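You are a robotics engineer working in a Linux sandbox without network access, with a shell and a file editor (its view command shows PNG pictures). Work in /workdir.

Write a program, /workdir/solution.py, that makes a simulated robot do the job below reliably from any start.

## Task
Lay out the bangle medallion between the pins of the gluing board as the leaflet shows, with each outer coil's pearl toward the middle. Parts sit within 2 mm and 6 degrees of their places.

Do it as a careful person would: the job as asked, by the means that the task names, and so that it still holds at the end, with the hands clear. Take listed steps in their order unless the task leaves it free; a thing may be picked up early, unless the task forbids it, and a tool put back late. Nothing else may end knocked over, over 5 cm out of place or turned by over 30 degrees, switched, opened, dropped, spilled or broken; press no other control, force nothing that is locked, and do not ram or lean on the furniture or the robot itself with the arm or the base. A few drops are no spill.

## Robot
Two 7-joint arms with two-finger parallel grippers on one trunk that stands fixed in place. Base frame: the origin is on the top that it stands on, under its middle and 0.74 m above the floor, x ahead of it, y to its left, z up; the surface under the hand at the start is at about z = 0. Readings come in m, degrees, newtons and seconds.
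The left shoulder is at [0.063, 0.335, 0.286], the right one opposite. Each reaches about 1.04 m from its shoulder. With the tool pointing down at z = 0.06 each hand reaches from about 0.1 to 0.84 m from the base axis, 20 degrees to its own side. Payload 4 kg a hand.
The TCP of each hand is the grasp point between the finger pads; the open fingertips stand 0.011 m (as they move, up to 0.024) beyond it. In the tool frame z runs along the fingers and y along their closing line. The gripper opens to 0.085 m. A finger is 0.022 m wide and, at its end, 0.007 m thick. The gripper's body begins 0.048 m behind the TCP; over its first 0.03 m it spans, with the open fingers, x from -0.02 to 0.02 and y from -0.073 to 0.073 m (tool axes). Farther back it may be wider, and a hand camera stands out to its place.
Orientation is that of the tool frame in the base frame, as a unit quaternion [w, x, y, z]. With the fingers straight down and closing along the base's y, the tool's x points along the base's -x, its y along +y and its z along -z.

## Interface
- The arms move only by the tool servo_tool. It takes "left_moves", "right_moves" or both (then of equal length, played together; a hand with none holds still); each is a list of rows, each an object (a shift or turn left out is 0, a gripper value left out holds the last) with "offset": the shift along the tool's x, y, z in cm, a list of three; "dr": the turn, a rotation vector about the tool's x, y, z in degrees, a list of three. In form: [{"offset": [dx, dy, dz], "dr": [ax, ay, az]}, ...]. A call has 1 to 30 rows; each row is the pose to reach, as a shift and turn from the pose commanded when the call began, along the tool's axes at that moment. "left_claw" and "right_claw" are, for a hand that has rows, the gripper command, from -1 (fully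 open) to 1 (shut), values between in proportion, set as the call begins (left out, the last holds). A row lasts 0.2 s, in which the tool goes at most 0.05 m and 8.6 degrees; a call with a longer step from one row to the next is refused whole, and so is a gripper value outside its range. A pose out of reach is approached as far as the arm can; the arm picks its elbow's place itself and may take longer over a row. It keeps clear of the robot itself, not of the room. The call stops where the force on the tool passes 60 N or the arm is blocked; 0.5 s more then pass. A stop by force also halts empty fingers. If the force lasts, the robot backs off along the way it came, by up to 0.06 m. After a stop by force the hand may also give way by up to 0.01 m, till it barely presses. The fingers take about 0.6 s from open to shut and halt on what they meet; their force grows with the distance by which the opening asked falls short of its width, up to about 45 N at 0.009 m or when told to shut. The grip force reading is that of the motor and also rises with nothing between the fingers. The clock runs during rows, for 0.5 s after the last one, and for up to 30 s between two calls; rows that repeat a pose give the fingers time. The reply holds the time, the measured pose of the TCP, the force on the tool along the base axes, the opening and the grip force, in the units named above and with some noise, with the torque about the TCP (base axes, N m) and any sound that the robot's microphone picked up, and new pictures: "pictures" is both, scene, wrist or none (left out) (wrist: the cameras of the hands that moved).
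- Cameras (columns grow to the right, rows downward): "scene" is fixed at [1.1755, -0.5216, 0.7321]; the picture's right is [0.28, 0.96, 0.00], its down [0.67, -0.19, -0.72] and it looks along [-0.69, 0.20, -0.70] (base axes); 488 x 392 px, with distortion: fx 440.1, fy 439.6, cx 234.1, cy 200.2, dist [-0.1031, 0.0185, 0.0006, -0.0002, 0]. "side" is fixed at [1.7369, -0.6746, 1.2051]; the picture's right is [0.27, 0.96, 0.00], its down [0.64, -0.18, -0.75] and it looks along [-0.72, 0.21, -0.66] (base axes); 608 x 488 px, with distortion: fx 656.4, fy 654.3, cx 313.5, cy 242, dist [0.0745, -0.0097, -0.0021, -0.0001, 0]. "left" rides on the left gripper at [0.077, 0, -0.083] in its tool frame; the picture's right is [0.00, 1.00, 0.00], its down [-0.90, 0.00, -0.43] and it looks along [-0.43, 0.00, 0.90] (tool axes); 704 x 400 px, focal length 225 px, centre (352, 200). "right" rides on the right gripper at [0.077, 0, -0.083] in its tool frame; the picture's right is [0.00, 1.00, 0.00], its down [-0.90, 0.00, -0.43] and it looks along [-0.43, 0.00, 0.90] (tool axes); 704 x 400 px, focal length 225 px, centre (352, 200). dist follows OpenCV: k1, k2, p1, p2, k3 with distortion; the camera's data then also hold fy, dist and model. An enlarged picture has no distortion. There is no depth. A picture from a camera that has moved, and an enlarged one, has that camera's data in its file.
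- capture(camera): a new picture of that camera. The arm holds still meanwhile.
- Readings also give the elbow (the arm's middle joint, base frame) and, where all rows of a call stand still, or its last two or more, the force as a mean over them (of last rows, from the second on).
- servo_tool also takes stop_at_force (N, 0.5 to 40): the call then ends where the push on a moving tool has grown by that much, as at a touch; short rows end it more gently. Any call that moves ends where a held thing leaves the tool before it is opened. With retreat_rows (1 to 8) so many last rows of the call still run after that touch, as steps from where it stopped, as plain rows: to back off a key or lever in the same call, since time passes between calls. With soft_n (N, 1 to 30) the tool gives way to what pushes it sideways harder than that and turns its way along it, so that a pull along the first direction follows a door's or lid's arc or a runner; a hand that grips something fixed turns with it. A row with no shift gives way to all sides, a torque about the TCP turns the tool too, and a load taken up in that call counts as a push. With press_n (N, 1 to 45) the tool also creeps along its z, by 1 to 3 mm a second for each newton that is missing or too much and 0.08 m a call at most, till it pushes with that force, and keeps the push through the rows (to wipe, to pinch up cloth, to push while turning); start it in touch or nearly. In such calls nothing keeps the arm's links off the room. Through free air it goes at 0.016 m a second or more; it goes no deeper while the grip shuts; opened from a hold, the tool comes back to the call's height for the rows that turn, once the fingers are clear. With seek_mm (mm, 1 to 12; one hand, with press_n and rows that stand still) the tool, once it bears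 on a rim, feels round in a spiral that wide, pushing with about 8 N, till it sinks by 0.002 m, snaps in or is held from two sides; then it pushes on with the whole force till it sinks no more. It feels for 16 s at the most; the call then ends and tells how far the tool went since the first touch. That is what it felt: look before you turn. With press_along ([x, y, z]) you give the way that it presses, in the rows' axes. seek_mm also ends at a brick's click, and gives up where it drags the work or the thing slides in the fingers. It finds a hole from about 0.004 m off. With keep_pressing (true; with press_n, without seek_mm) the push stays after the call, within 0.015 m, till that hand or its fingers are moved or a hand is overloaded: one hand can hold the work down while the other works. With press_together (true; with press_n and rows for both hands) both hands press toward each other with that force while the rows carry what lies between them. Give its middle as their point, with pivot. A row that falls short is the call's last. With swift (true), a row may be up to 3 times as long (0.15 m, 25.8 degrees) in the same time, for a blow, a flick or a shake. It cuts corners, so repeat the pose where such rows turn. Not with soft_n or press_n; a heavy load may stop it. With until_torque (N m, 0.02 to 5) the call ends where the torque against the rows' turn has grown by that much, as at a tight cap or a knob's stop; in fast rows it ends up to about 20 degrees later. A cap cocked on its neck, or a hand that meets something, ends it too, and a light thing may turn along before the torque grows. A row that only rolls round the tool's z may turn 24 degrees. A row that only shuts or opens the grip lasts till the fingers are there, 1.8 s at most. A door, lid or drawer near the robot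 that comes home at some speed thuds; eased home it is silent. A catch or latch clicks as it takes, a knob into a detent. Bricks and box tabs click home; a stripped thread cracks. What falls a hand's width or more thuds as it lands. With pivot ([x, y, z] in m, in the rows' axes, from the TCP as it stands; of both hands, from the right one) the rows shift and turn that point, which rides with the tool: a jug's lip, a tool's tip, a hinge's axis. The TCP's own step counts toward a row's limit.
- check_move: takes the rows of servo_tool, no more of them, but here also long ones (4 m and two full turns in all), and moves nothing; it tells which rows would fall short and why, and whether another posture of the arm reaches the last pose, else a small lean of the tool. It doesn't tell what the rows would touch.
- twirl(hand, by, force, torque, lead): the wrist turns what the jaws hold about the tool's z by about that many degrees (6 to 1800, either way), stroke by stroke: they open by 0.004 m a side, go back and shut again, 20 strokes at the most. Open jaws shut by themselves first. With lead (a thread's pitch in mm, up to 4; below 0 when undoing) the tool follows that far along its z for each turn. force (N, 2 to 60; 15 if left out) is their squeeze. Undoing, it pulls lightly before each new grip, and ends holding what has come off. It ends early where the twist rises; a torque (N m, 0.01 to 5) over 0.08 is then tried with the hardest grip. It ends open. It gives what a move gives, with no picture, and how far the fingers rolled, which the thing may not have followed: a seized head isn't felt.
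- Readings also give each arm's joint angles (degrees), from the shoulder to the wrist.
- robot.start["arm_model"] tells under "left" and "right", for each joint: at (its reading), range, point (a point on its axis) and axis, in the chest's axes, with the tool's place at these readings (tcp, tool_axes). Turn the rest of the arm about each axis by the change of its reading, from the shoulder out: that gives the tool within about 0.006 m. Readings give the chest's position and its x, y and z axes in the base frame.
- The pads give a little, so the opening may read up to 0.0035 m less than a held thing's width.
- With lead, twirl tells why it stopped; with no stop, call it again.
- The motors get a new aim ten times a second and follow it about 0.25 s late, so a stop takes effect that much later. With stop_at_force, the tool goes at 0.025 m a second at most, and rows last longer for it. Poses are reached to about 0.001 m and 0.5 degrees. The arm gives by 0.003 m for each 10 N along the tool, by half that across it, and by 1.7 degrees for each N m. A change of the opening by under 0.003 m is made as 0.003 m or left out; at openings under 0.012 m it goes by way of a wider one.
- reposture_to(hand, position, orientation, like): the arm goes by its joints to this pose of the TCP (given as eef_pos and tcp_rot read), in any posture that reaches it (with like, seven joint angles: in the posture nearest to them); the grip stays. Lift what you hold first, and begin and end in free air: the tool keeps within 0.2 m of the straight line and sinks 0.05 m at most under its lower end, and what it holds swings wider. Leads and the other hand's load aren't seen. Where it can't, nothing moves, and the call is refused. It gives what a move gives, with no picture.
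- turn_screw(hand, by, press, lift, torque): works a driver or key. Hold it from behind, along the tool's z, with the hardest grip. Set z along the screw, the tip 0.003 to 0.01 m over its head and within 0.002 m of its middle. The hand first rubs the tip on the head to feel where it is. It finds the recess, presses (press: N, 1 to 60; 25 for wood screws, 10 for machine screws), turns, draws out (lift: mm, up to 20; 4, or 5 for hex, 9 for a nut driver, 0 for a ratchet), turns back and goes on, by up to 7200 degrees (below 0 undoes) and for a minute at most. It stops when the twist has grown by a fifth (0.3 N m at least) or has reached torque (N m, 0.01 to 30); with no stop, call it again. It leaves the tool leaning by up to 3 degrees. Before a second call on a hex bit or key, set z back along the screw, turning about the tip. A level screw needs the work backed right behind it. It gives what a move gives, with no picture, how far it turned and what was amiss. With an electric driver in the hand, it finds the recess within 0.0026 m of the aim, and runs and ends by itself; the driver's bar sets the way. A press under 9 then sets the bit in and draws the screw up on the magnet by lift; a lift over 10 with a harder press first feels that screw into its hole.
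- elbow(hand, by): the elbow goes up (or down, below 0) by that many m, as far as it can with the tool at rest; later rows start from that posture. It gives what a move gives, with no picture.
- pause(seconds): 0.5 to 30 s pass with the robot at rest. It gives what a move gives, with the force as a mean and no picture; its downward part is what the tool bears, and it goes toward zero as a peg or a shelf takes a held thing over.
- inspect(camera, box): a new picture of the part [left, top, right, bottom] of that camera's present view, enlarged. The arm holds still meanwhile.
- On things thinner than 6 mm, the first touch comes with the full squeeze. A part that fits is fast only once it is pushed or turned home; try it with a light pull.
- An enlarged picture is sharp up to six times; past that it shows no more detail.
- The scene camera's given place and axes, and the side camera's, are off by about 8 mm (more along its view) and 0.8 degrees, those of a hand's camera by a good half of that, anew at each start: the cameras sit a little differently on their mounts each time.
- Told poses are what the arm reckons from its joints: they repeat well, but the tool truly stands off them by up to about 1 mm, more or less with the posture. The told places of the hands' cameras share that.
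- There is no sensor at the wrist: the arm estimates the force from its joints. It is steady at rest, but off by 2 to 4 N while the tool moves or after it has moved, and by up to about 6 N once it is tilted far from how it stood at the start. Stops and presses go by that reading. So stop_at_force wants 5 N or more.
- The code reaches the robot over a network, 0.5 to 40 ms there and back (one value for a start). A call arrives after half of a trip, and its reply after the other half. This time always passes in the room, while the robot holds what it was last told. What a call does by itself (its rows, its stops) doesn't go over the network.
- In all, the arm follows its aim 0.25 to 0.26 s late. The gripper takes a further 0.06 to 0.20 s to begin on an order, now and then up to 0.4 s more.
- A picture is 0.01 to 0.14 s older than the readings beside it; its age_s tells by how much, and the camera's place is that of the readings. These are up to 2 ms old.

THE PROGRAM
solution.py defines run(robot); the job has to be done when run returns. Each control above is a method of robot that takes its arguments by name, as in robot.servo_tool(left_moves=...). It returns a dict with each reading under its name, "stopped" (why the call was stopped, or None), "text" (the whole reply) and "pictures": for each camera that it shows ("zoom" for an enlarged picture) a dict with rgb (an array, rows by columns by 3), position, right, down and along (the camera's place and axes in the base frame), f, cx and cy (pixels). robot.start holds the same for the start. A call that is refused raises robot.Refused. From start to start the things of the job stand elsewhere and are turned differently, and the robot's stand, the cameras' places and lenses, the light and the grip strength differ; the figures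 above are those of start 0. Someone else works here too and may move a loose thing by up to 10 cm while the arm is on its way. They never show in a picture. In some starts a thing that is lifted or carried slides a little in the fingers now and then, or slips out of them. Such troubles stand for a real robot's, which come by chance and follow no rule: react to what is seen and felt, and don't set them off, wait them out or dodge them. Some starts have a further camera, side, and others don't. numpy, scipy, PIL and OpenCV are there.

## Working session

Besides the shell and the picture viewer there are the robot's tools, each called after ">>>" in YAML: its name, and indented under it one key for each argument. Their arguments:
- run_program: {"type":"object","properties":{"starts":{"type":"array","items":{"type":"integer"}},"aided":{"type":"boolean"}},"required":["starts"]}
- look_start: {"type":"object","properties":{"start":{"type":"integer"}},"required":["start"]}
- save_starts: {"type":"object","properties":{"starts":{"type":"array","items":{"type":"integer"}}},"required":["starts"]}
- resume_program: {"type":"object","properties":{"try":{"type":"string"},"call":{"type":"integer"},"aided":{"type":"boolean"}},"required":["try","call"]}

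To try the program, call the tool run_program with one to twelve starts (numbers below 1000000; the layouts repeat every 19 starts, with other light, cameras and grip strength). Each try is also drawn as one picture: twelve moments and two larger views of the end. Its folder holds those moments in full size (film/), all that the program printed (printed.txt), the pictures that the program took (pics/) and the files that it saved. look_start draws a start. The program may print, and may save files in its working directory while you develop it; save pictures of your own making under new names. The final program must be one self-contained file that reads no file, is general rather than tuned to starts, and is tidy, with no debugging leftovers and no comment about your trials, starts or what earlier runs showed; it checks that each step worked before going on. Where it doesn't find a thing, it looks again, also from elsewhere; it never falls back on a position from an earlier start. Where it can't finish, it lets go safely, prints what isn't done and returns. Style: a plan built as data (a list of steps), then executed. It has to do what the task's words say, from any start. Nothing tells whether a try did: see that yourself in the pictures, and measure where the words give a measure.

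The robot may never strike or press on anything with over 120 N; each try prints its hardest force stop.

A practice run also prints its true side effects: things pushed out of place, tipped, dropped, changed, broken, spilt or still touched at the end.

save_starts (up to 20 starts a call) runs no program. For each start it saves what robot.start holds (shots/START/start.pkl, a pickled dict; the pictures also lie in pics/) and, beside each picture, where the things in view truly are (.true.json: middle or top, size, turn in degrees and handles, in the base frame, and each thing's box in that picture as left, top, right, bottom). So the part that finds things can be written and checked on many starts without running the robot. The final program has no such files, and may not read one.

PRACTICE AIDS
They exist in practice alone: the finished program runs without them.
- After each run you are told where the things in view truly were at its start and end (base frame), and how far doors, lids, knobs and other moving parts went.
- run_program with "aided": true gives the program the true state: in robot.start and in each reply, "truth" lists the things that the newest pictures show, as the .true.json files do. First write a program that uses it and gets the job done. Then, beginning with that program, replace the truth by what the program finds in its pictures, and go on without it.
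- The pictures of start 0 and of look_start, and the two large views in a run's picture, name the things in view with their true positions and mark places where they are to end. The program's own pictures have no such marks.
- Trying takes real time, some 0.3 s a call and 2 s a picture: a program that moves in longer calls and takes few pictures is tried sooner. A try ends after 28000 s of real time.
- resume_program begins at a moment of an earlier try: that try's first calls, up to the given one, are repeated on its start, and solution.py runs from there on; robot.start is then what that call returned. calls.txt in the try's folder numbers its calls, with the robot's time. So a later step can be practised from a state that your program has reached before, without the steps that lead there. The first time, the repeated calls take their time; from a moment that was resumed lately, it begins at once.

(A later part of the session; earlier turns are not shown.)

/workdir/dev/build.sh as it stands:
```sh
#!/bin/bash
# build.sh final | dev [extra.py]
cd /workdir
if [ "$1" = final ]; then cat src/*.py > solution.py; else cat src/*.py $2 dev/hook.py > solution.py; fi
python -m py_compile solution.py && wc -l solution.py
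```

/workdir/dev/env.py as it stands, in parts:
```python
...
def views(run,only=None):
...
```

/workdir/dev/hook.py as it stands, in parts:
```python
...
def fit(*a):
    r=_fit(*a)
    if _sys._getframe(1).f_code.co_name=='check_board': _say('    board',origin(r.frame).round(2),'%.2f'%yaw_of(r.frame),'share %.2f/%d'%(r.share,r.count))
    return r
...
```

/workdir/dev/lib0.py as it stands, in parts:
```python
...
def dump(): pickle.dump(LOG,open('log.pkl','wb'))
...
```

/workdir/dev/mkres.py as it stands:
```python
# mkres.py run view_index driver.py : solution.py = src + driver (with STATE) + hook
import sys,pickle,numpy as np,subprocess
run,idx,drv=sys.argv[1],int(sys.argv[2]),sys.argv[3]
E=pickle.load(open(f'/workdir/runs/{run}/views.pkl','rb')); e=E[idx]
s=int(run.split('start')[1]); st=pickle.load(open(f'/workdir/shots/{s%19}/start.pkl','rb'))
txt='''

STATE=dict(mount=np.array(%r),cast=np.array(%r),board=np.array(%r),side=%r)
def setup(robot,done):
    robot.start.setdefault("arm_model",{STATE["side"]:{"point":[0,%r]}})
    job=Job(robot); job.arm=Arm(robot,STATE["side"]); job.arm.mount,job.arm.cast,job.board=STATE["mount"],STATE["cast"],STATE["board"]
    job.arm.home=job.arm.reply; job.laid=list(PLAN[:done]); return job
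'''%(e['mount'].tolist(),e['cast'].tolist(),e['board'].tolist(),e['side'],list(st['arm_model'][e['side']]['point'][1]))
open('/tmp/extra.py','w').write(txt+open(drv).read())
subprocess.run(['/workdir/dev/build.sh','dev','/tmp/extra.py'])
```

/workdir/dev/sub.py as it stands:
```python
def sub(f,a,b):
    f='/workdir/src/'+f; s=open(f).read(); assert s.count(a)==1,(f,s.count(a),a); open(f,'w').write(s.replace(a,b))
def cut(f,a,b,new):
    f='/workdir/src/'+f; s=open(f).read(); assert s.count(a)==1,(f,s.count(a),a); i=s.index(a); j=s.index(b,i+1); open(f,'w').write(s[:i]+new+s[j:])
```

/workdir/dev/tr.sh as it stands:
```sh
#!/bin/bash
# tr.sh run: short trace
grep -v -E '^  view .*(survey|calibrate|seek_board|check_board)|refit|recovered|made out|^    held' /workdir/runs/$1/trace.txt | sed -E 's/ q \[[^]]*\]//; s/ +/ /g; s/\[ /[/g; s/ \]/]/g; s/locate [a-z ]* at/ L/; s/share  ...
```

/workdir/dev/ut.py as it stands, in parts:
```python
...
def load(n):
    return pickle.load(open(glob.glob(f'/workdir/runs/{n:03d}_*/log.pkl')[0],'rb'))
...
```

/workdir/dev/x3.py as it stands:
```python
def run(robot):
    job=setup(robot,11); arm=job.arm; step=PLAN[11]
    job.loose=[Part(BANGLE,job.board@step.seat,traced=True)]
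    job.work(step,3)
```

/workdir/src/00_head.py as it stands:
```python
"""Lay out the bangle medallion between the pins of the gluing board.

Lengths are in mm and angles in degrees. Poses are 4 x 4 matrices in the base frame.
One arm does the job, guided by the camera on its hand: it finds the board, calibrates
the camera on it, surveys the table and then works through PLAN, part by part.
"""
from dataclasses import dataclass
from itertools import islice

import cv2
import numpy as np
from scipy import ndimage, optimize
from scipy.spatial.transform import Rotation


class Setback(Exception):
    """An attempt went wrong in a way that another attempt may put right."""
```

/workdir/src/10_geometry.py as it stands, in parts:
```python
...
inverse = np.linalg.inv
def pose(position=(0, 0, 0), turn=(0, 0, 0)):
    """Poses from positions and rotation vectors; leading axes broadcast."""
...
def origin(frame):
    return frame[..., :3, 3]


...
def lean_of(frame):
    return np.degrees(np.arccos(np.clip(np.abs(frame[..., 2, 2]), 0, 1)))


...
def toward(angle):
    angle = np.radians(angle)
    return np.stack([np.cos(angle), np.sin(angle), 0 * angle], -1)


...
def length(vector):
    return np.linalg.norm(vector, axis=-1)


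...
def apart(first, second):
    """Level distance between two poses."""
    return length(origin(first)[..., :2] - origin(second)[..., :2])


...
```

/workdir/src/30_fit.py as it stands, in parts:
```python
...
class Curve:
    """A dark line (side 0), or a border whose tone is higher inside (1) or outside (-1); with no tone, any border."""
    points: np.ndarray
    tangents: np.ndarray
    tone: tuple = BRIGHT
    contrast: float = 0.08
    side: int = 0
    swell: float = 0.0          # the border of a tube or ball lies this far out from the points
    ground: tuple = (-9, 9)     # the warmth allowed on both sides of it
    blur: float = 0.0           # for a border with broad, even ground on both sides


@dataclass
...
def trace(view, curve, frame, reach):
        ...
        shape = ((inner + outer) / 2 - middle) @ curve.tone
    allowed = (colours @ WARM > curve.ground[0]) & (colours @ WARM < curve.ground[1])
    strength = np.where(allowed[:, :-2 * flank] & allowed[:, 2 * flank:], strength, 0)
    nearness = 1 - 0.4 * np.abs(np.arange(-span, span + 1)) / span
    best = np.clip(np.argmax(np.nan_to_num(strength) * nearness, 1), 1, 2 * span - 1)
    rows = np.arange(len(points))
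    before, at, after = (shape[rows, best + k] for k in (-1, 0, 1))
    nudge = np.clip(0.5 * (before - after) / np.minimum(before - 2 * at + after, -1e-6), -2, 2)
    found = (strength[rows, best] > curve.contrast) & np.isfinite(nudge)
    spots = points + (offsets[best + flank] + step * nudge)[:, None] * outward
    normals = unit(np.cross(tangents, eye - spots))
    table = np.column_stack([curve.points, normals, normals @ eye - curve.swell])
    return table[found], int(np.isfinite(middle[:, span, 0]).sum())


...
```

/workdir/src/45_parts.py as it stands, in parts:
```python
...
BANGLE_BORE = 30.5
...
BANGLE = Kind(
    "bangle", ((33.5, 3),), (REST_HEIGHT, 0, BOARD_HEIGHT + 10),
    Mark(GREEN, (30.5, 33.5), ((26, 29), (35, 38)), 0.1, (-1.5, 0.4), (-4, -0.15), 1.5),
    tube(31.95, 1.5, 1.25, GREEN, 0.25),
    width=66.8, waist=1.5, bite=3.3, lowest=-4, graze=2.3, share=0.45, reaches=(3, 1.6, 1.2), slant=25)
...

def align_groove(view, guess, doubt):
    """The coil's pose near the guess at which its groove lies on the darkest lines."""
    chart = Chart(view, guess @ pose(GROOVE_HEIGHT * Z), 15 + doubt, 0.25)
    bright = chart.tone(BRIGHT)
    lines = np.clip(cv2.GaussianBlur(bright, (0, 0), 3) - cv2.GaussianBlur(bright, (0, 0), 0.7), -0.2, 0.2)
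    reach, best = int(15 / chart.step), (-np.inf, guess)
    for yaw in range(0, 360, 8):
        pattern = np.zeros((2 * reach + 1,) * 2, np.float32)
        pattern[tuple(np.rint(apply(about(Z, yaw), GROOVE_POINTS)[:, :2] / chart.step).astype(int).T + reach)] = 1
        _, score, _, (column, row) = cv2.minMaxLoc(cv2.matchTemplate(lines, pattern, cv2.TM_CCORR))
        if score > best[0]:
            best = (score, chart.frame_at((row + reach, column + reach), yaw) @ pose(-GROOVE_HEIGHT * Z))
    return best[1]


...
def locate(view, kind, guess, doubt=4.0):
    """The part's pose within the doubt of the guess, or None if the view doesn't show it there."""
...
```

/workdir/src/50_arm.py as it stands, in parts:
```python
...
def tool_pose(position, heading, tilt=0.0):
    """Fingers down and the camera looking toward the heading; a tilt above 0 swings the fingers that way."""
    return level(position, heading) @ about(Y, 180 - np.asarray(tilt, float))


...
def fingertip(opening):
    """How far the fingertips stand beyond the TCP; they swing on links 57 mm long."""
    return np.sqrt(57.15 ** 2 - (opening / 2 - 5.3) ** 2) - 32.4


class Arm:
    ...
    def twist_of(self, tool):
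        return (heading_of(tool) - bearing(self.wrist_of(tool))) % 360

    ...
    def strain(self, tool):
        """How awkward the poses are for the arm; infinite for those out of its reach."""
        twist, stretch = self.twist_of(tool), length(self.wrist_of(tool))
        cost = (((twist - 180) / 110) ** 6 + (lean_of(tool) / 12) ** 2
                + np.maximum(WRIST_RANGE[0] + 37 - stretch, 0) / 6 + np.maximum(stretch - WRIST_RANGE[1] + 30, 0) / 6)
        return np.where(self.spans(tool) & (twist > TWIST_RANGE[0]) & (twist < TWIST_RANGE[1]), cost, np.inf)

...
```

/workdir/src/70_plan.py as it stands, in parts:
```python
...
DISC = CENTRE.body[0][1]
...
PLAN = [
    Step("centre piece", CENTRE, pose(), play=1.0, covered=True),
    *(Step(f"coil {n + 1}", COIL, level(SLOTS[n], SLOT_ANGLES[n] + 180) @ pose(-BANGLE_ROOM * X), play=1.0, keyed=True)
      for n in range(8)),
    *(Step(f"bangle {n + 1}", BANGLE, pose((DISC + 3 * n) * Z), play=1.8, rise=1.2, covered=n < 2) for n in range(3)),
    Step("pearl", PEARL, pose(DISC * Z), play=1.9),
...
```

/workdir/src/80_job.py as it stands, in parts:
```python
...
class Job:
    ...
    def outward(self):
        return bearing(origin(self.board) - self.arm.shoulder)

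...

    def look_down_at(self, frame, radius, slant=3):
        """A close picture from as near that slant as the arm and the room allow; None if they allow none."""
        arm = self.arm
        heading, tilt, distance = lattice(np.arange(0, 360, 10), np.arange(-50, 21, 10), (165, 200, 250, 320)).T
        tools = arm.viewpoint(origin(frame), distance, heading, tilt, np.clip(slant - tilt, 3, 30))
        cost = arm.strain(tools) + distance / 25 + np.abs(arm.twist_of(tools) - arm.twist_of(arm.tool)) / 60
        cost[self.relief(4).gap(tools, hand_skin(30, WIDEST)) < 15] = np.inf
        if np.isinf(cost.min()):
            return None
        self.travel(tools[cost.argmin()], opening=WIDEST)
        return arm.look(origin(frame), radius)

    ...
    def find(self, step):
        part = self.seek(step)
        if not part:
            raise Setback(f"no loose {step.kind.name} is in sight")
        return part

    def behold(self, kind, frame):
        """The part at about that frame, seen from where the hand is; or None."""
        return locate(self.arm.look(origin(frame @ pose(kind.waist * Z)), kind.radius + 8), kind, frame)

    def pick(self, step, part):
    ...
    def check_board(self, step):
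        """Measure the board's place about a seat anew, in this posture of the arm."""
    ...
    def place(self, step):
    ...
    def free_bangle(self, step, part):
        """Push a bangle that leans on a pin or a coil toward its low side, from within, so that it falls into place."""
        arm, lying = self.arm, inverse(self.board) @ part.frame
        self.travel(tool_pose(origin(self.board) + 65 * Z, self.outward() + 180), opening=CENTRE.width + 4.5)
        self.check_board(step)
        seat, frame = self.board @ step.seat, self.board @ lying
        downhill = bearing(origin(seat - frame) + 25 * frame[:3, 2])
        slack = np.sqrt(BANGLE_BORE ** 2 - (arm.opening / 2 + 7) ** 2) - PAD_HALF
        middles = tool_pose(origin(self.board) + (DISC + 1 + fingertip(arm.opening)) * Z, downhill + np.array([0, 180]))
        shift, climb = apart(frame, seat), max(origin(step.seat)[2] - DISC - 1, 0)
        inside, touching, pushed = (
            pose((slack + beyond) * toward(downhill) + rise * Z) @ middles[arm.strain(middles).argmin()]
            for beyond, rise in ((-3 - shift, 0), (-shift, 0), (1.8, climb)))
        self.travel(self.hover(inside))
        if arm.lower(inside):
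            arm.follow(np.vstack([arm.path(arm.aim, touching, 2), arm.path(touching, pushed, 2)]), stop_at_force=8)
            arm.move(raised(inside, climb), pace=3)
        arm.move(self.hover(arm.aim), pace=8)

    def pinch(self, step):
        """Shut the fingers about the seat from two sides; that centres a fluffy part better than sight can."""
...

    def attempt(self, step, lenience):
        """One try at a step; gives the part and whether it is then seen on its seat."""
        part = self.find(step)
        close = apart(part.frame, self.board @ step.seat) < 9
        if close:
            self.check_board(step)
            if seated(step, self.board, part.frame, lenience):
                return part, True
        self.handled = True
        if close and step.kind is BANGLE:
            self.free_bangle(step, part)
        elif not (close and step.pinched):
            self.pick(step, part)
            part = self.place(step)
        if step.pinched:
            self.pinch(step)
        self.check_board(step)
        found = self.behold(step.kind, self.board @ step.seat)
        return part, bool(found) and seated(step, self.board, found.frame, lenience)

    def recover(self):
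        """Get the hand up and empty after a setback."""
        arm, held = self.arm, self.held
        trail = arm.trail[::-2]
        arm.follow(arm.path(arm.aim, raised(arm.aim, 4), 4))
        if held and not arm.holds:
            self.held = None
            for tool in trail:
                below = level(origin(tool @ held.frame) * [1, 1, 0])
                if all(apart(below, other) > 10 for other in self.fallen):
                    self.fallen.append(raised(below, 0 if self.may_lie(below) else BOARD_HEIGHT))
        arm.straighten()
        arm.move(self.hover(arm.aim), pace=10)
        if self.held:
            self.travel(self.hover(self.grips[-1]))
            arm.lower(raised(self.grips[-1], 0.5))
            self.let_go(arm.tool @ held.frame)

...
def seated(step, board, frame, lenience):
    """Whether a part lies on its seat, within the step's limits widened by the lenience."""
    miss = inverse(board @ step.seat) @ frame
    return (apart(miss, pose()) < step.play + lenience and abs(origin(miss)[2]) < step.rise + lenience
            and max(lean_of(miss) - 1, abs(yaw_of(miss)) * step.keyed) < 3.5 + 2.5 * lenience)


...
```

```bash
cd /workdir; W=150 dev/tr.sh 027_start22
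```

```text
== bangle 3
 view 0 down c2 t333 p[490.4 -448.7 91.3] h160 tw175 lean0 F [-0.8 -0.2 0.3] op 85.1/0
  L [499.4 -448 26.7] yaw -135.0 lean 5.5 moved [2.1 2.8 2] -0.0 0.89/160 T d[0.4 -0] z4 tilt 6
  L [499.4 -448 26.7] yaw -0.1 lean 5.6 moved [2.1 2.8 -1.3] -0.1 0.89/160 T d[0.4 -0] z4 tilt 6
 board [497.46 -451.13 17.71] -134.97 0.72/194
 seated bangle 3 False [-3.6 -0.8 1.8] lean 5.5 
 board [497.55 -451 17.6] -134.98 0.69/189
 STOPPED stopped in row 5 (right hand): the force on the tool changed by as much as was asked; the commanded pose now lies on the row's line, as far a
 lower False err [0 0.1 3.3] F [-1.6 -0.1 0.8]
 board [497.14 -450.76 17.71] -135.03 0.68/154
 view 4 attempt c11 t341 p[496.5 -452.1 72.7] h-124 tw251 lean0 F [0.5 0.2 0.2] op 33.6/0
  L [499.9 -448.7 28] yaw -135.0 lean 6.4 moved [2.8 2.1 3.1] -0.0 0.73/131 T d[0.9 0.3] z5 tilt 6
 seated bangle 3 False [-3.4 0.5 3.1] lean 6.4 
 view 5 down c13 t343 p[494.6 -453 93.7] h-130 tw245 lean0 F [0.6 0.5 -0.1] op 85.1/0
  L [500 -449.1 27.6] yaw -135.0 lean 5.5 moved [0.6 -1.1 0.9] 0.1 0.74/134 T d[1 -0.1] z5 tilt 6
  L [499.7 -449.4 28.2] yaw -0.3 lean 8.8 moved [0.2 -1.4 0.2] -0.3 0.83/150 T d[0.7 -0.4] z5 tilt 6
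 board [497.29 -450.98 17.81] -135.03 0.81/161
 seated bangle 3 False [-2.8 0.5 3.2] lean 8.8 
 board [497.32 -451.02 17.62] -134.95 0.69/188
 STOPPED stopped in row 5 (right hand): the force on the tool changed by as much as was asked; the commanded pose now lies on the row's line, as far a
 lower False err [-0 -0.2 4.1] F [-0.1 0.9 2.7]
 board [497.22 -450.48 17.87] -135.02 0.68/155
 view 9 attempt c22 t352 p[495.8 -452.1 72.1] h-139 tw236 lean0 F [-1 0.1 -0.9] op 34.4/0
  L [500.1 -448.4 28.4] yaw -135.0 lean 6.5 moved [2.8 2.1 3.3] 0.0 0.76/136 T d[1.1 0.6] z5 tilt 6
 seated bangle 3 False [-3.5 0.5 3.3] lean 6.5 
 view 10 down c24 t353 p[493.9 -454.5 94.4] h-140 tw236 lean0 F [-0.3 0.7 0.1] op 84.8/0
  L [499.5 -449.3 28.5] yaw -0.4 lean 8.8 moved [-0.2 0.1 0.2] -0.1 0.81/146 T d[0.5 -0.3] z5 tilt 6
  L [499.9 -448.8 28.1] yaw -0.2 lean 6.3 moved [0.2 0.6 0.1] -0.2 0.85/153 T d[0.9 0.2] z5 tilt 6
 board [497.15 -451.11 17.8] -135.02 0.81/160
 seated bangle 3 False [-3.6 0.3 3.1] lean 6.3 
 board [497.91 -451.1 17.51] -134.98 0.65/178
 lower False err [0.1 -0.8 3.1] F [-2.3 -0.2 6.8]
 board [497.03 -450.96 17.57] -135.01 0.70/159
 view 14 attempt c33 t361 p[496.7 -452.8 71.6] h-137 tw238 lean0 F [0.1 0.3 0.5] op 33.6/0
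  L [496.6 -451.9 21.8] yaw -135.0 lean 0.0 moved [-0.4 -1 -3] -0.0 0.56/100 T d[0.6 0.1] z-0
 seated bangle 3 False [0.9 0.4 -3] lean 0.0 
 view 15 down c35 t362 p[493.7 -452.8 94] h-140 tw235 lean0 F [0.1 -0.5 -0.1] op 84.8/0
  L [496.7 -450.9 25.4] yaw -0.1 lean 2.3 moved [-3.2 -2.2 -2.8] 0.1 0.86/155 T d[0.7 1.1] z3
  L [496.8 -450.5 25.2] yaw -0.0 lean 0.0 moved [-3.1 -1.8 -2.8] -0.0 0.83/150 T d[0.8 -0.5] z0
 board [496.97 -451.07 17.58] -135.03 0.82/163
 seated bangle 3 True [0.1 -0.3 0.6] lean 2.3 
```

```bash
cd /workdir/dev; cat > e.py <<'E'
from sub import *
sub('80_job.py','''        middles = tool_pose(origin(self.board) + (DISC + 1 + fingertip(arm.opening)) * Z, downhill + np.array([0, 180]))
        shift, climb = apart(frame, seat), max(origin(step.seat)[2] - DISC - 1, 0)
''','''        depth = max(origin(lying)[2] - BANGLE_BORE * np.sin(np.radians(lean_of(lying))) - 1, DISC + 1)
        middles = tool_pose(origin(self.board) + (depth + fingertip(arm.opening)) * Z, downhill + np.array([0, 180]))
        shift, climb = apart(frame, seat), max(origin(step.seat)[2] + 2 - depth, 0)
''')
E
python e.py; python mkres.py 021_start22 105 x3.py
```

```text
1526 solution.py
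```

>>> resume_program:
  try: "021_start22"
  call: 333
  aided: true

```text
start 22: the program ran to its end; ended at 360 s after 32 calls; force stops 0; side effects: none; picture: runs/028_start22/film.png
truly, at the start (base frame, m): pink centre piece middle [0.46, -0.265, 0.006], turned 142.0 degrees; pearl coil middle [0.683, -0.399, 0.005], turned -58.0 degrees; pearl coil middle [0.717, -0.478, 0.005], turned -163.0 degrees; pearl coil middle [0.608, -0.501, 0.005], turned -153.0 degrees; pearl coil middle [0.652, -0.467, 0.005], turned -60.0 degrees; pearl coil middle [0.571, -0.574, 0.005], turned 91.0 degrees; pearl coil middle [0.683, -0.597, 0.005], turned -111.0 degrees; pearl coil middle [0.528, -0.621, 0.005], turned 153.0 degrees; pearl coil middle [0.658, -0.653, 0.005], turned 32.0 degrees; thin bangle middle [0.384, -0.176, 0.018], turned 135.0 degrees; thin bangle middle [0.315, -0.245, 0.018], turned 135.0 degrees; thin bangle middle [0.246, -0.315, 0.018], turned 135.0 degrees; loose pearl middle [0.414, -0.347, 0.017], turned 132.0 degrees; hanging ring middle [0.341, -0.418, 0.004], turned 139.0 degrees; tight pompom middle [0.581, -0.293, 0.017], turned -172.0 degrees; medallion leaflet middle [0.291, -0.598, 0.133], turned 133.0 degrees
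truly, at the end (base frame, m): pink centre piece middle [0.495, -0.452, 0.024], turned 119.0 degrees; pearl coil middle [0.545, -0.452, 0.023], turned 3.0 degrees; pearl coil middle [0.531, -0.417, 0.023], turned 44.0 degrees; pearl coil middle [0.495, -0.501, 0.023], turned -88.0 degrees; pearl coil middle [0.531, -0.486, 0.023], turned -44.0 degrees; pearl coil middle [0.461, -0.487, 0.023], turned -137.0 degrees; pearl coil middle [0.461, -0.417, 0.023], turned 137.0 degrees; pearl coil middle [0.497, -0.403, 0.023], turned 90.0 degrees; pearl coil middle [0.447, -0.452, 0.023], turned 180.0 degrees; thin bangle middle [0.496, -0.451, 0.027], turned 96.0 degrees; thin bangle middle [0.495, -0.451, 0.021], turned 98.0 degrees; thin bangle middle [0.496, -0.452, 0.024], turned 95.0 degrees; loose pearl middle [0.414, -0.347, 0.017], turned 132.0 degrees; hanging ring middle [0.341, -0.418, 0.004], turned 139.0 degrees; tight pompom middle [0.581, -0.293, 0.017], turned -172.0 degrees; gluing board middle [0.496, -0.452, 0.016], turned 135.0 degrees
bangle 3: it doesn't lie on its seat yet.
real 17 s, 10 pictures
```

```bash
cd /workdir; W=150 dev/tr.sh 028_start22
```

```text
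== bangle 3
 view 0 down c2 t333 p[490.3 -449 91] h160 tw175 lean0 F [-0.1 0.4 0.6] op 85.1/0
  L [499.5 -448 26.5] yaw -135.0 lean 5.6 moved [2.2 2.9 1.8] -0.0 0.88/158 T d[0.5 -0] z4 tilt 6
  L [499.5 -448 26.6] yaw -0.1 lean 5.6 moved [2.2 2.8 -1.4] -0.1 0.87/156 T d[0.5 -0] z4 tilt 6
 board [497.49 -451 17.51] -134.97 0.72/195
 seated bangle 3 False [-3.5 -0.7 1.8] lean 5.6 
 board [497.44 -451.03 17.84] -134.99 0.68/186
 lower True err [-0.4 0 0.1] F [-0.8 0.6 0]
 board [496.89 -451.27 17.39] -135.00 0.70/158
 view 4 attempt c13 t344 p[496.4 -452.2 72.5] h-125 tw250 lean0 F [-0.1 0.6 0.9] op 33.6/0
  L [498.3 -449.9 27.3] yaw -135.0 lean 4.0 moved [1.4 1.3 2.8] -0.0 0.77/138 T d[1.3 0.1] z3 tilt 4
 seated bangle 3 False [-1.9 0 2.8] lean 4.0 
 view 5 down c15 t345 p[494.7 -453.8 93.1] h-130 tw245 lean0 F [-0.3 0.6 0] op 85.1/0
  L [497.6 -450.6 27.3] yaw -135.1 lean 5.6 moved [-1.9 -2.6 0.8] -0.0 0.86/154 T d[0.6 -0.6] z3 tilt 4
  L [498.1 -449.8 27.7] yaw -0.1 lean 3.6 moved [-1.3 -1.8 -0.3] -0.1 0.88/159 T d[1.1 0.2] z4 tilt 4
 board [496.66 -451.22 17.88] -134.99 0.81/161
 seated bangle 3 False [-2 0.1 2.6] lean 3.6 
 board [497.1 -451.62 17.75] -134.96 0.69/188
 lower True err [-0.1 -0.4 0.2] F [0.2 0.1 0.7]
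 board [496.47 -451.54 17.58] -135.00 0.73/167
 view 9 attempt c32 t360 p[495 -453.5 72.6] h-132 tw243 lean0 F [0.1 -0.1 -0.5] op 34.4/0
  L [496.3 -450.5 25.1] yaw -135.0 lean 0.0 moved [-0.2 1.1 0.4] -0.0 0.72/130 T d[0.3 1.5] z3
 seated bangle 3 True [-0.6 -0.9 0.4] lean 0.0 
```

```bash
cd /workdir/dev; cat > t61.py <<'E'
from env import *
import multiprocessing as mp
def job(run):
    E=pickle.load(open(f'/workdir/runs/{run}/views.pkl','rb'))
    def ok(n,e): return e['tag'] in('attempt','look_down_at') and e['fits'] and e['fits'][0]['kind']=='bangle' and e['board'] is not None and apart(e['fits'][0]['guess'],e['board'])<9
    out=[]
    for n,v in enumerate(views(run,ok)):
        if v is None: continue
        e=v.e; B=[t for t in e['truth'] if t['name']=='thin bangle' and length(1000*np.array(t['centre'][:2])-origin(e['board'])[:2])<12]
        if not B: continue
        k=int(e['step'][-1]) if e['step'].startswith('bangle') else 3
        board=E[n+1]['board'] if e['tag']=='look_down_at' and n+2<len(E) and False else e['board']
        out.append(dict(run=run,n=n,k=k,tag=e['tag'],tilt=max(t['tilt'] for t in B),view=v,board=board,guess=e['fits'][0]['guess']))
    return out
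if __name__=='__main__':
    runs=[r.split('/')[-1] for r in sorted(glob.glob('/workdir/runs/02[0178]_*')+glob.glob('/workdir/runs/018_*'))]
    R=sum((job(r) for r in runs),[])
    pickle.dump(R,open('/tmp/bg.pkl','wb')); print(len(R),sum(r['tilt']>=2 for r in R))
E
python t61.py; nproc; free -g | head -2
```

```text
pics 18 views 17
pics 11 views 10
218 95
2
               total        used        free      shared  buff/cache   available
Mem:               3           0           1           0           1           3
```

```bash
cd /workdir/dev; cat > t62.py <<'E'
from env import *
R=pickle.load(open('/tmp/bg.pkl','rb'))
HANG=[pose(2.2*toward(w)+2.7*Z,-5*toward(w+90)) for w in np.arange(0,360,60.)]
out=[]
for r in R:
    v=r['view']; step=PLAN[8+r['k']]; seat=r['board']@step.seat
    old=locate(v,BANGLE,seat,4 if r['tag']=='attempt' else 14)
    F=[fit([v],BANGLE.curves,seat@h,(3,3,8,0.01),(1.6,1.2,0.8)) for h in HANG]
    P=fit([v],BANGLE.curves,seat,(1,0.3,0.01,0.01),(1.6,1.2,0.8))
    b=max(F,key=lambda f:f.count); m=inverse(seat)@b.frame
    mo=old and inverse(seat)@old.frame
    out.append((r['tilt']>=2,r['k'],r['tag'][:4],r['run'][:3]+r['run'][9:],r['n'],r['tilt'],old and seated(step,r['board'],old.frame,0),old and seated(step,r['board'],old.frame,.6),P.count,b.count,round(P.count/b.count,2),apart(m,pose()).round(1),origin(m)[2].round(1),lean_of(m).round(1),apart(P.frame,seat).round(1)))
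for h in (True,False):
    print('hung',h)
    S=sorted((o for o in out if o[0]==h),key=lambda o:-o[10] if h else o[10])
    for o in S[:25]: print(*o[1:])
    print('old errors:'); 
    for o in S:
        if (h and o[7]) or (not h and not o[6]): print('   ',*o[1:])
E
python t62.py
```

```text
hung True
3 atte 02722 14 6 False False 71 85 0.84 0.7 -2.3 0.5 0.6
3 atte 02122 115 5 False True 100 125 0.8 2.3 2.5 4.8 1.1
3 look 02013 160 3 False False 103 131 0.79 0.6 2.3 3.6 0.7
3 look 02013 124 3 False False 109 140 0.78 0.8 2.2 3.8 0.7
2 look 01810 105 5 False False 101 135 0.75 0.9 2.5 2.9 0.7
3 look 02122 116 5 True True 114 151 0.75 2.0 2.5 4.7 0.6
3 atte 02122 110 5 False False 97 131 0.74 2.6 2.8 5.5 0.7
3 atte 02122 120 5 True True 97 134 0.72 2.4 2.4 4.3 1.1
3 atte 02722 4 6 False False 92 130 0.71 3.3 3.4 4.0 1.1
3 look 02822 5 4 False False 94 133 0.71 1.1 3.3 5.8 0.5
3 atte 02822 4 4 False False 85 123 0.69 2.2 2.8 3.4 1.0
3 look 02722 10 6 False False 85 125 0.68 3.0 3.5 5.2 1.5
3 look 02822 0 6 False False 84 123 0.68 3.4 3.6 3.8 0.5
3 atte 01823 138 3 False False 110 166 0.66 0.4 1.9 2.9 0.7
3 look 02722 0 6 False False 73 114 0.64 3.4 3.4 4.1 0.4
3 look 02722 5 6 False False 76 118 0.64 3.0 3.6 8.7 1.9
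3 look 01823 192 3 False True 105 166 0.63 1.6 1.8 5.9 0.3
3 look 0180 108 3 False False 70 113 0.62 1.4 4.5 9.3 1.1
3 look 02122 111 5 False False 96 156 0.62 3.0 3.1 5.5 1.2
3 look 01823 175 3 True True 100 163 0.61 1.1 1.9 5.9 0.2
1 look 02015 96 8 False False 107 176 0.61 0.2 4.6 7.9 1.1
2 atte 0219 100 6 False False 78 128 0.61 1.7 3.7 6.1 0.5
2 look 0202 99 5 False False 89 148 0.6 0.6 3.8 8.6 1.1
2 look 02037 95 5 False False 97 162 0.6 1.7 3.6 10.7 0.9
3 look 0204 110 3 False False 85 141 0.6 0.4 3.9 4.5 0.3
old errors:
    3 atte 02122 115 5 False True 100 125 0.8 2.3 2.5 4.8 1.1
    3 look 02122 116 5 True True 114 151 0.75 2.0 2.5 4.7 0.6
    3 atte 02122 120 5 True True 97 134 0.72 2.4 2.4 4.3 1.1
    3 look 01823 192 3 False True 105 166 0.63 1.6 1.8 5.9 0.3
    3 look 01823 175 3 True True 100 163 0.61 1.1 1.9 5.9 0.2
    3 atte 0180 107 3 False True 76 139 0.55 2.4 1.1 0.9 0.5
hung False
3 look 0180 113 0 True True 87 153 0.57 1.3 0.7 4.5 0.9
3 look 02016 206 0 False True 89 147 0.61 1.3 1.2 7.3 1.4
3 atte 02024 122 0 True True 87 131 0.66 1.6 0.0 1.2 1.0
2 atte 0210 105 0 True True 82 122 0.67 1.4 0.7 0.2 0.6
3 look 02722 15 0 False True 88 127 0.69 1.1 1.6 0.3 0.6
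2 atte 01810 109 0 True True 87 107 0.81 0.9 0.8 2.2 1.3
3 look 01835 162 0 False False 133 159 0.84 0.6 2.2 8.7 0.1
3 look 02036 146 0 False False 117 138 0.85 0.6 1.1 7.9 0.7
3 look 02036 165 0 True True 119 139 0.86 0.8 1.3 7.9 0.9
2 look 01810 110 0 False True 139 157 0.89 2.2 1.1 3.9 1.9
2 atte 02016 132 0 False False 89 100 0.89 0.4 0.5 0.9 0.4
3 atte 02036 169 0 True True 118 132 0.89 1.4 0.4 0.5 1.0
3 look 0215 148 0 True True 130 145 0.9 0.6 0.7 1.7 0.5
1 atte 0202 90 0 True True 107 118 0.91 0.1 0.3 0.3 0.1
2 look 02016 133 0 True True 128 139 0.92 0.0 1.1 4.0 0.2
3 look 02016 189 0 False True 123 134 0.92 1.0 1.3 2.0 1.2
3 look 02117 164 0 True True 108 118 0.92 0.4 0.2 1.2 0.4
2 atte 01810 114 0 True True 104 111 0.94 0.9 0.6 0.9 0.7
3 look 02024 123 0 False True 155 165 0.94 1.9 1.4 4.0 1.8
3 look 0204 120 0 True True 112 119 0.94 0.4 1.7 5.0 0.3
2 atte 02120 97 0 True True 96 102 0.94 0.8 0.3 0.9 0.9
2 atte 01832 109 0 True True 139 146 0.95 0.7 0.5 0.2 0.8
2 atte 02013 116 0 True True 123 129 0.95 0.8 0.2 0.3 0.7
2 atte 02037 104 0 True True 123 129 0.95 1.1 0.6 0.1 1.0
1 atte 0207 98 0 True True 126 132 0.95 0.8 0.3 0.2 0.7
old errors:
    3 look 02016 206 0 False True 89 147 0.61 1.3 1.2 7.3 1.4
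    3 look 02722 15 0 False True 88 127 0.69 1.1 1.6 0.3 0.6
    3 look 01835 162 0 False False 133 159 0.84 0.6 2.2 8.7 0.1
    3 look 02036 146 0 False False 117 138 0.85 0.6 1.1 7.9 0.7
    2 look 01810 110 0 False True 139 157 0.89 2.2 1.1 3.9 1.9
    2 atte 02016 132 0 False False 89 100 0.89 0.4 0.5 0.9 0.4
    3 look 02016 189 0 False True 123 134 0.92 1.0 1.3 2.0 1.2
    3 look 02024 123 0 False True 155 165 0.94 1.9 1.4 4.0 1.8
    3 atte 0204 119 0 False False 94 89 1.06 0.9 0.1 0.3 0.9
```

```bash
cd /workdir/dev; cat > e.py <<'E'
from sub import *
sub('30_fit.py','''    blur: float = 0.0           # for a border with broad, even ground on both sides
''','''    blur: float = 0.0           # for a border with broad, even ground on both sides
    upper: bool = False         # only where it faces upward, for a thing that lies on others of its colour
''')
sub('30_fit.py','''    found = (strength[rows, best] > curve.contrast) & np.isfinite(nudge)
''','''    in_view = np.isfinite(middle[:, span, 0]) & (curve.side * outward[:, 2] > (0.1 if curve.upper else -2))
    found = in_view & (strength[rows, best] > curve.contrast) & np.isfinite(nudge)
''')
sub('30_fit.py','''int(np.isfinite(middle[:, span, 0]).sum())''','''int(in_view.sum())''')
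sub('00_head.py','from dataclasses import dataclass','from dataclasses import dataclass, replace')
sub('45_parts.py','''def align_groove(''','''def top_bangle(views, seat):
    """The pose of the uppermost of the bangles stacked about a seat, from views on opposite sides; or None."""
    curves = [replace(curve, upper=True) for curve in BANGLE.curves]
    starts = seat @ np.array([pose(), pose(-3 * Z), *(pose(2 * toward(way) + 3 * Z, 6 * toward(way - 90))
                                                      for way in np.arange(6) * 60.0)])
    found = max((fit(views, curves, start, (3, 3, 8, 0.01), (3, 1.6, 1)) for start in starts), key=lambda one: one.count)
    return found if found.share > BANGLE.share else None


def align_groove(''')
sub('80_job.py','''    def look_down_at(self, frame, radius, slant=3):
        """A close picture from as near that slant as the arm and the room allow; None if they allow none."""
        arm = self.arm
''','''    def look_down_at(self, frame, radius, slant=3, twist=None):
        """A close picture from as near that slant and twist as the arm and the room allow; None if they allow none."""
        arm = self.arm
''')
sub('80_job.py','''        cost = arm.strain(tools) + distance / 25 + np.abs(arm.twist_of(tools) - arm.twist_of(arm.tool)) / 60
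''','''        cost = arm.strain(tools) + distance / 25 + np.abs(arm.twist_of(tools) - (twist or arm.twist_of(arm.tool))) / 60
''')
cut('80_job.py','''    def attempt(self, step, lenience):''','''    def recover(self):''','''    def measure(self, step, part):
        """Measure a part that lies about its seat against the board; whether it is seen there."""
        if step.kind is BANGLE:
            views = []
            for twist in sorted((90, 270), key=lambda twist: abs(twist - self.arm.twist_of(self.arm.tool))):
                view = self.look_down_at(self.board @ step.seat, 45, 30, twist)
                if not view:
                    return False
                self.check_board(step)
                view.told = inverse(self.board) @ view.told
                views.append(view)
            found = top_bangle(views, step.seat)
        else:
            self.check_board(step)
            found = self.behold(step.kind, part.frame)
        if found:
            part.frame = self.board @ found.frame if step.kind is BANGLE else found.frame
        return bool(found)

    def attempt(self, step, lenience):
        """One try at a step; gives the part and whether it is then seen on its seat."""
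        def done():
            return self.measure(step, part) and seated(step, self.board, part.frame, lenience)

        part = self.find(step)
        close = apart(part.frame, self.board @ step.seat) < 9
        if close and done():
            return part, True
        self.handled = True
        if close and step.kind is BANGLE:
            self.free_bangle(step, part)
        elif not (close and step.pinched):
            self.pick(step, part)
            part = self.place(step)
        if step.pinched:
            self.pinch(step)
        return part, done()

''')
E
python e.py; sed -n '/def free_bangle/,/def pinch/p' ../src/80_job.py
```

```text
    def free_bangle(self, step, part):
        """Push a bangle that leans on a pin or a coil toward its low side, from within, so that it falls into place."""
        arm, lying = self.arm, inverse(self.board) @ part.frame
        self.travel(tool_pose(origin(self.board) + 65 * Z, self.outward() + 180), opening=CENTRE.width + 4.5)
        self.check_board(step)
        seat, frame = self.board @ step.seat, self.board @ lying
        downhill = bearing(origin(seat - frame) + 25 * frame[:3, 2])
        slack = np.sqrt(BANGLE_BORE ** 2 - (arm.opening / 2 + 7) ** 2) - PAD_HALF
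        depth = max(origin(lying)[2] - BANGLE_BORE * np.sin(np.radians(lean_of(lying))) - 1, DISC + 1)
        middles = tool_pose(origin(self.board) + (depth + fingertip(arm.opening)) * Z, downhill + np.array([0, 180]))
        shift, climb = apart(frame, seat), max(origin(step.seat)[2] + 2 - depth, 0)
        inside, touching, pushed = (
            pose((slack + beyond) * toward(downhill) + rise * Z) @ middles[arm.strain(middles).argmin()]
            for beyond, rise in ((-3 - shift, 0), (-shift, 0), (1.8, climb)))
        self.travel(self.hover(inside))
        if arm.lower(inside):
            arm.follow(np.vstack([arm.path(arm.aim, touching, 2), arm.path(touching, pushed, 2)]), stop_at_force=8)
            arm.move(raised(inside, climb), pace=3)
        arm.move(self.hover(arm.aim), pace=8)

    def pinch(self, step):
```

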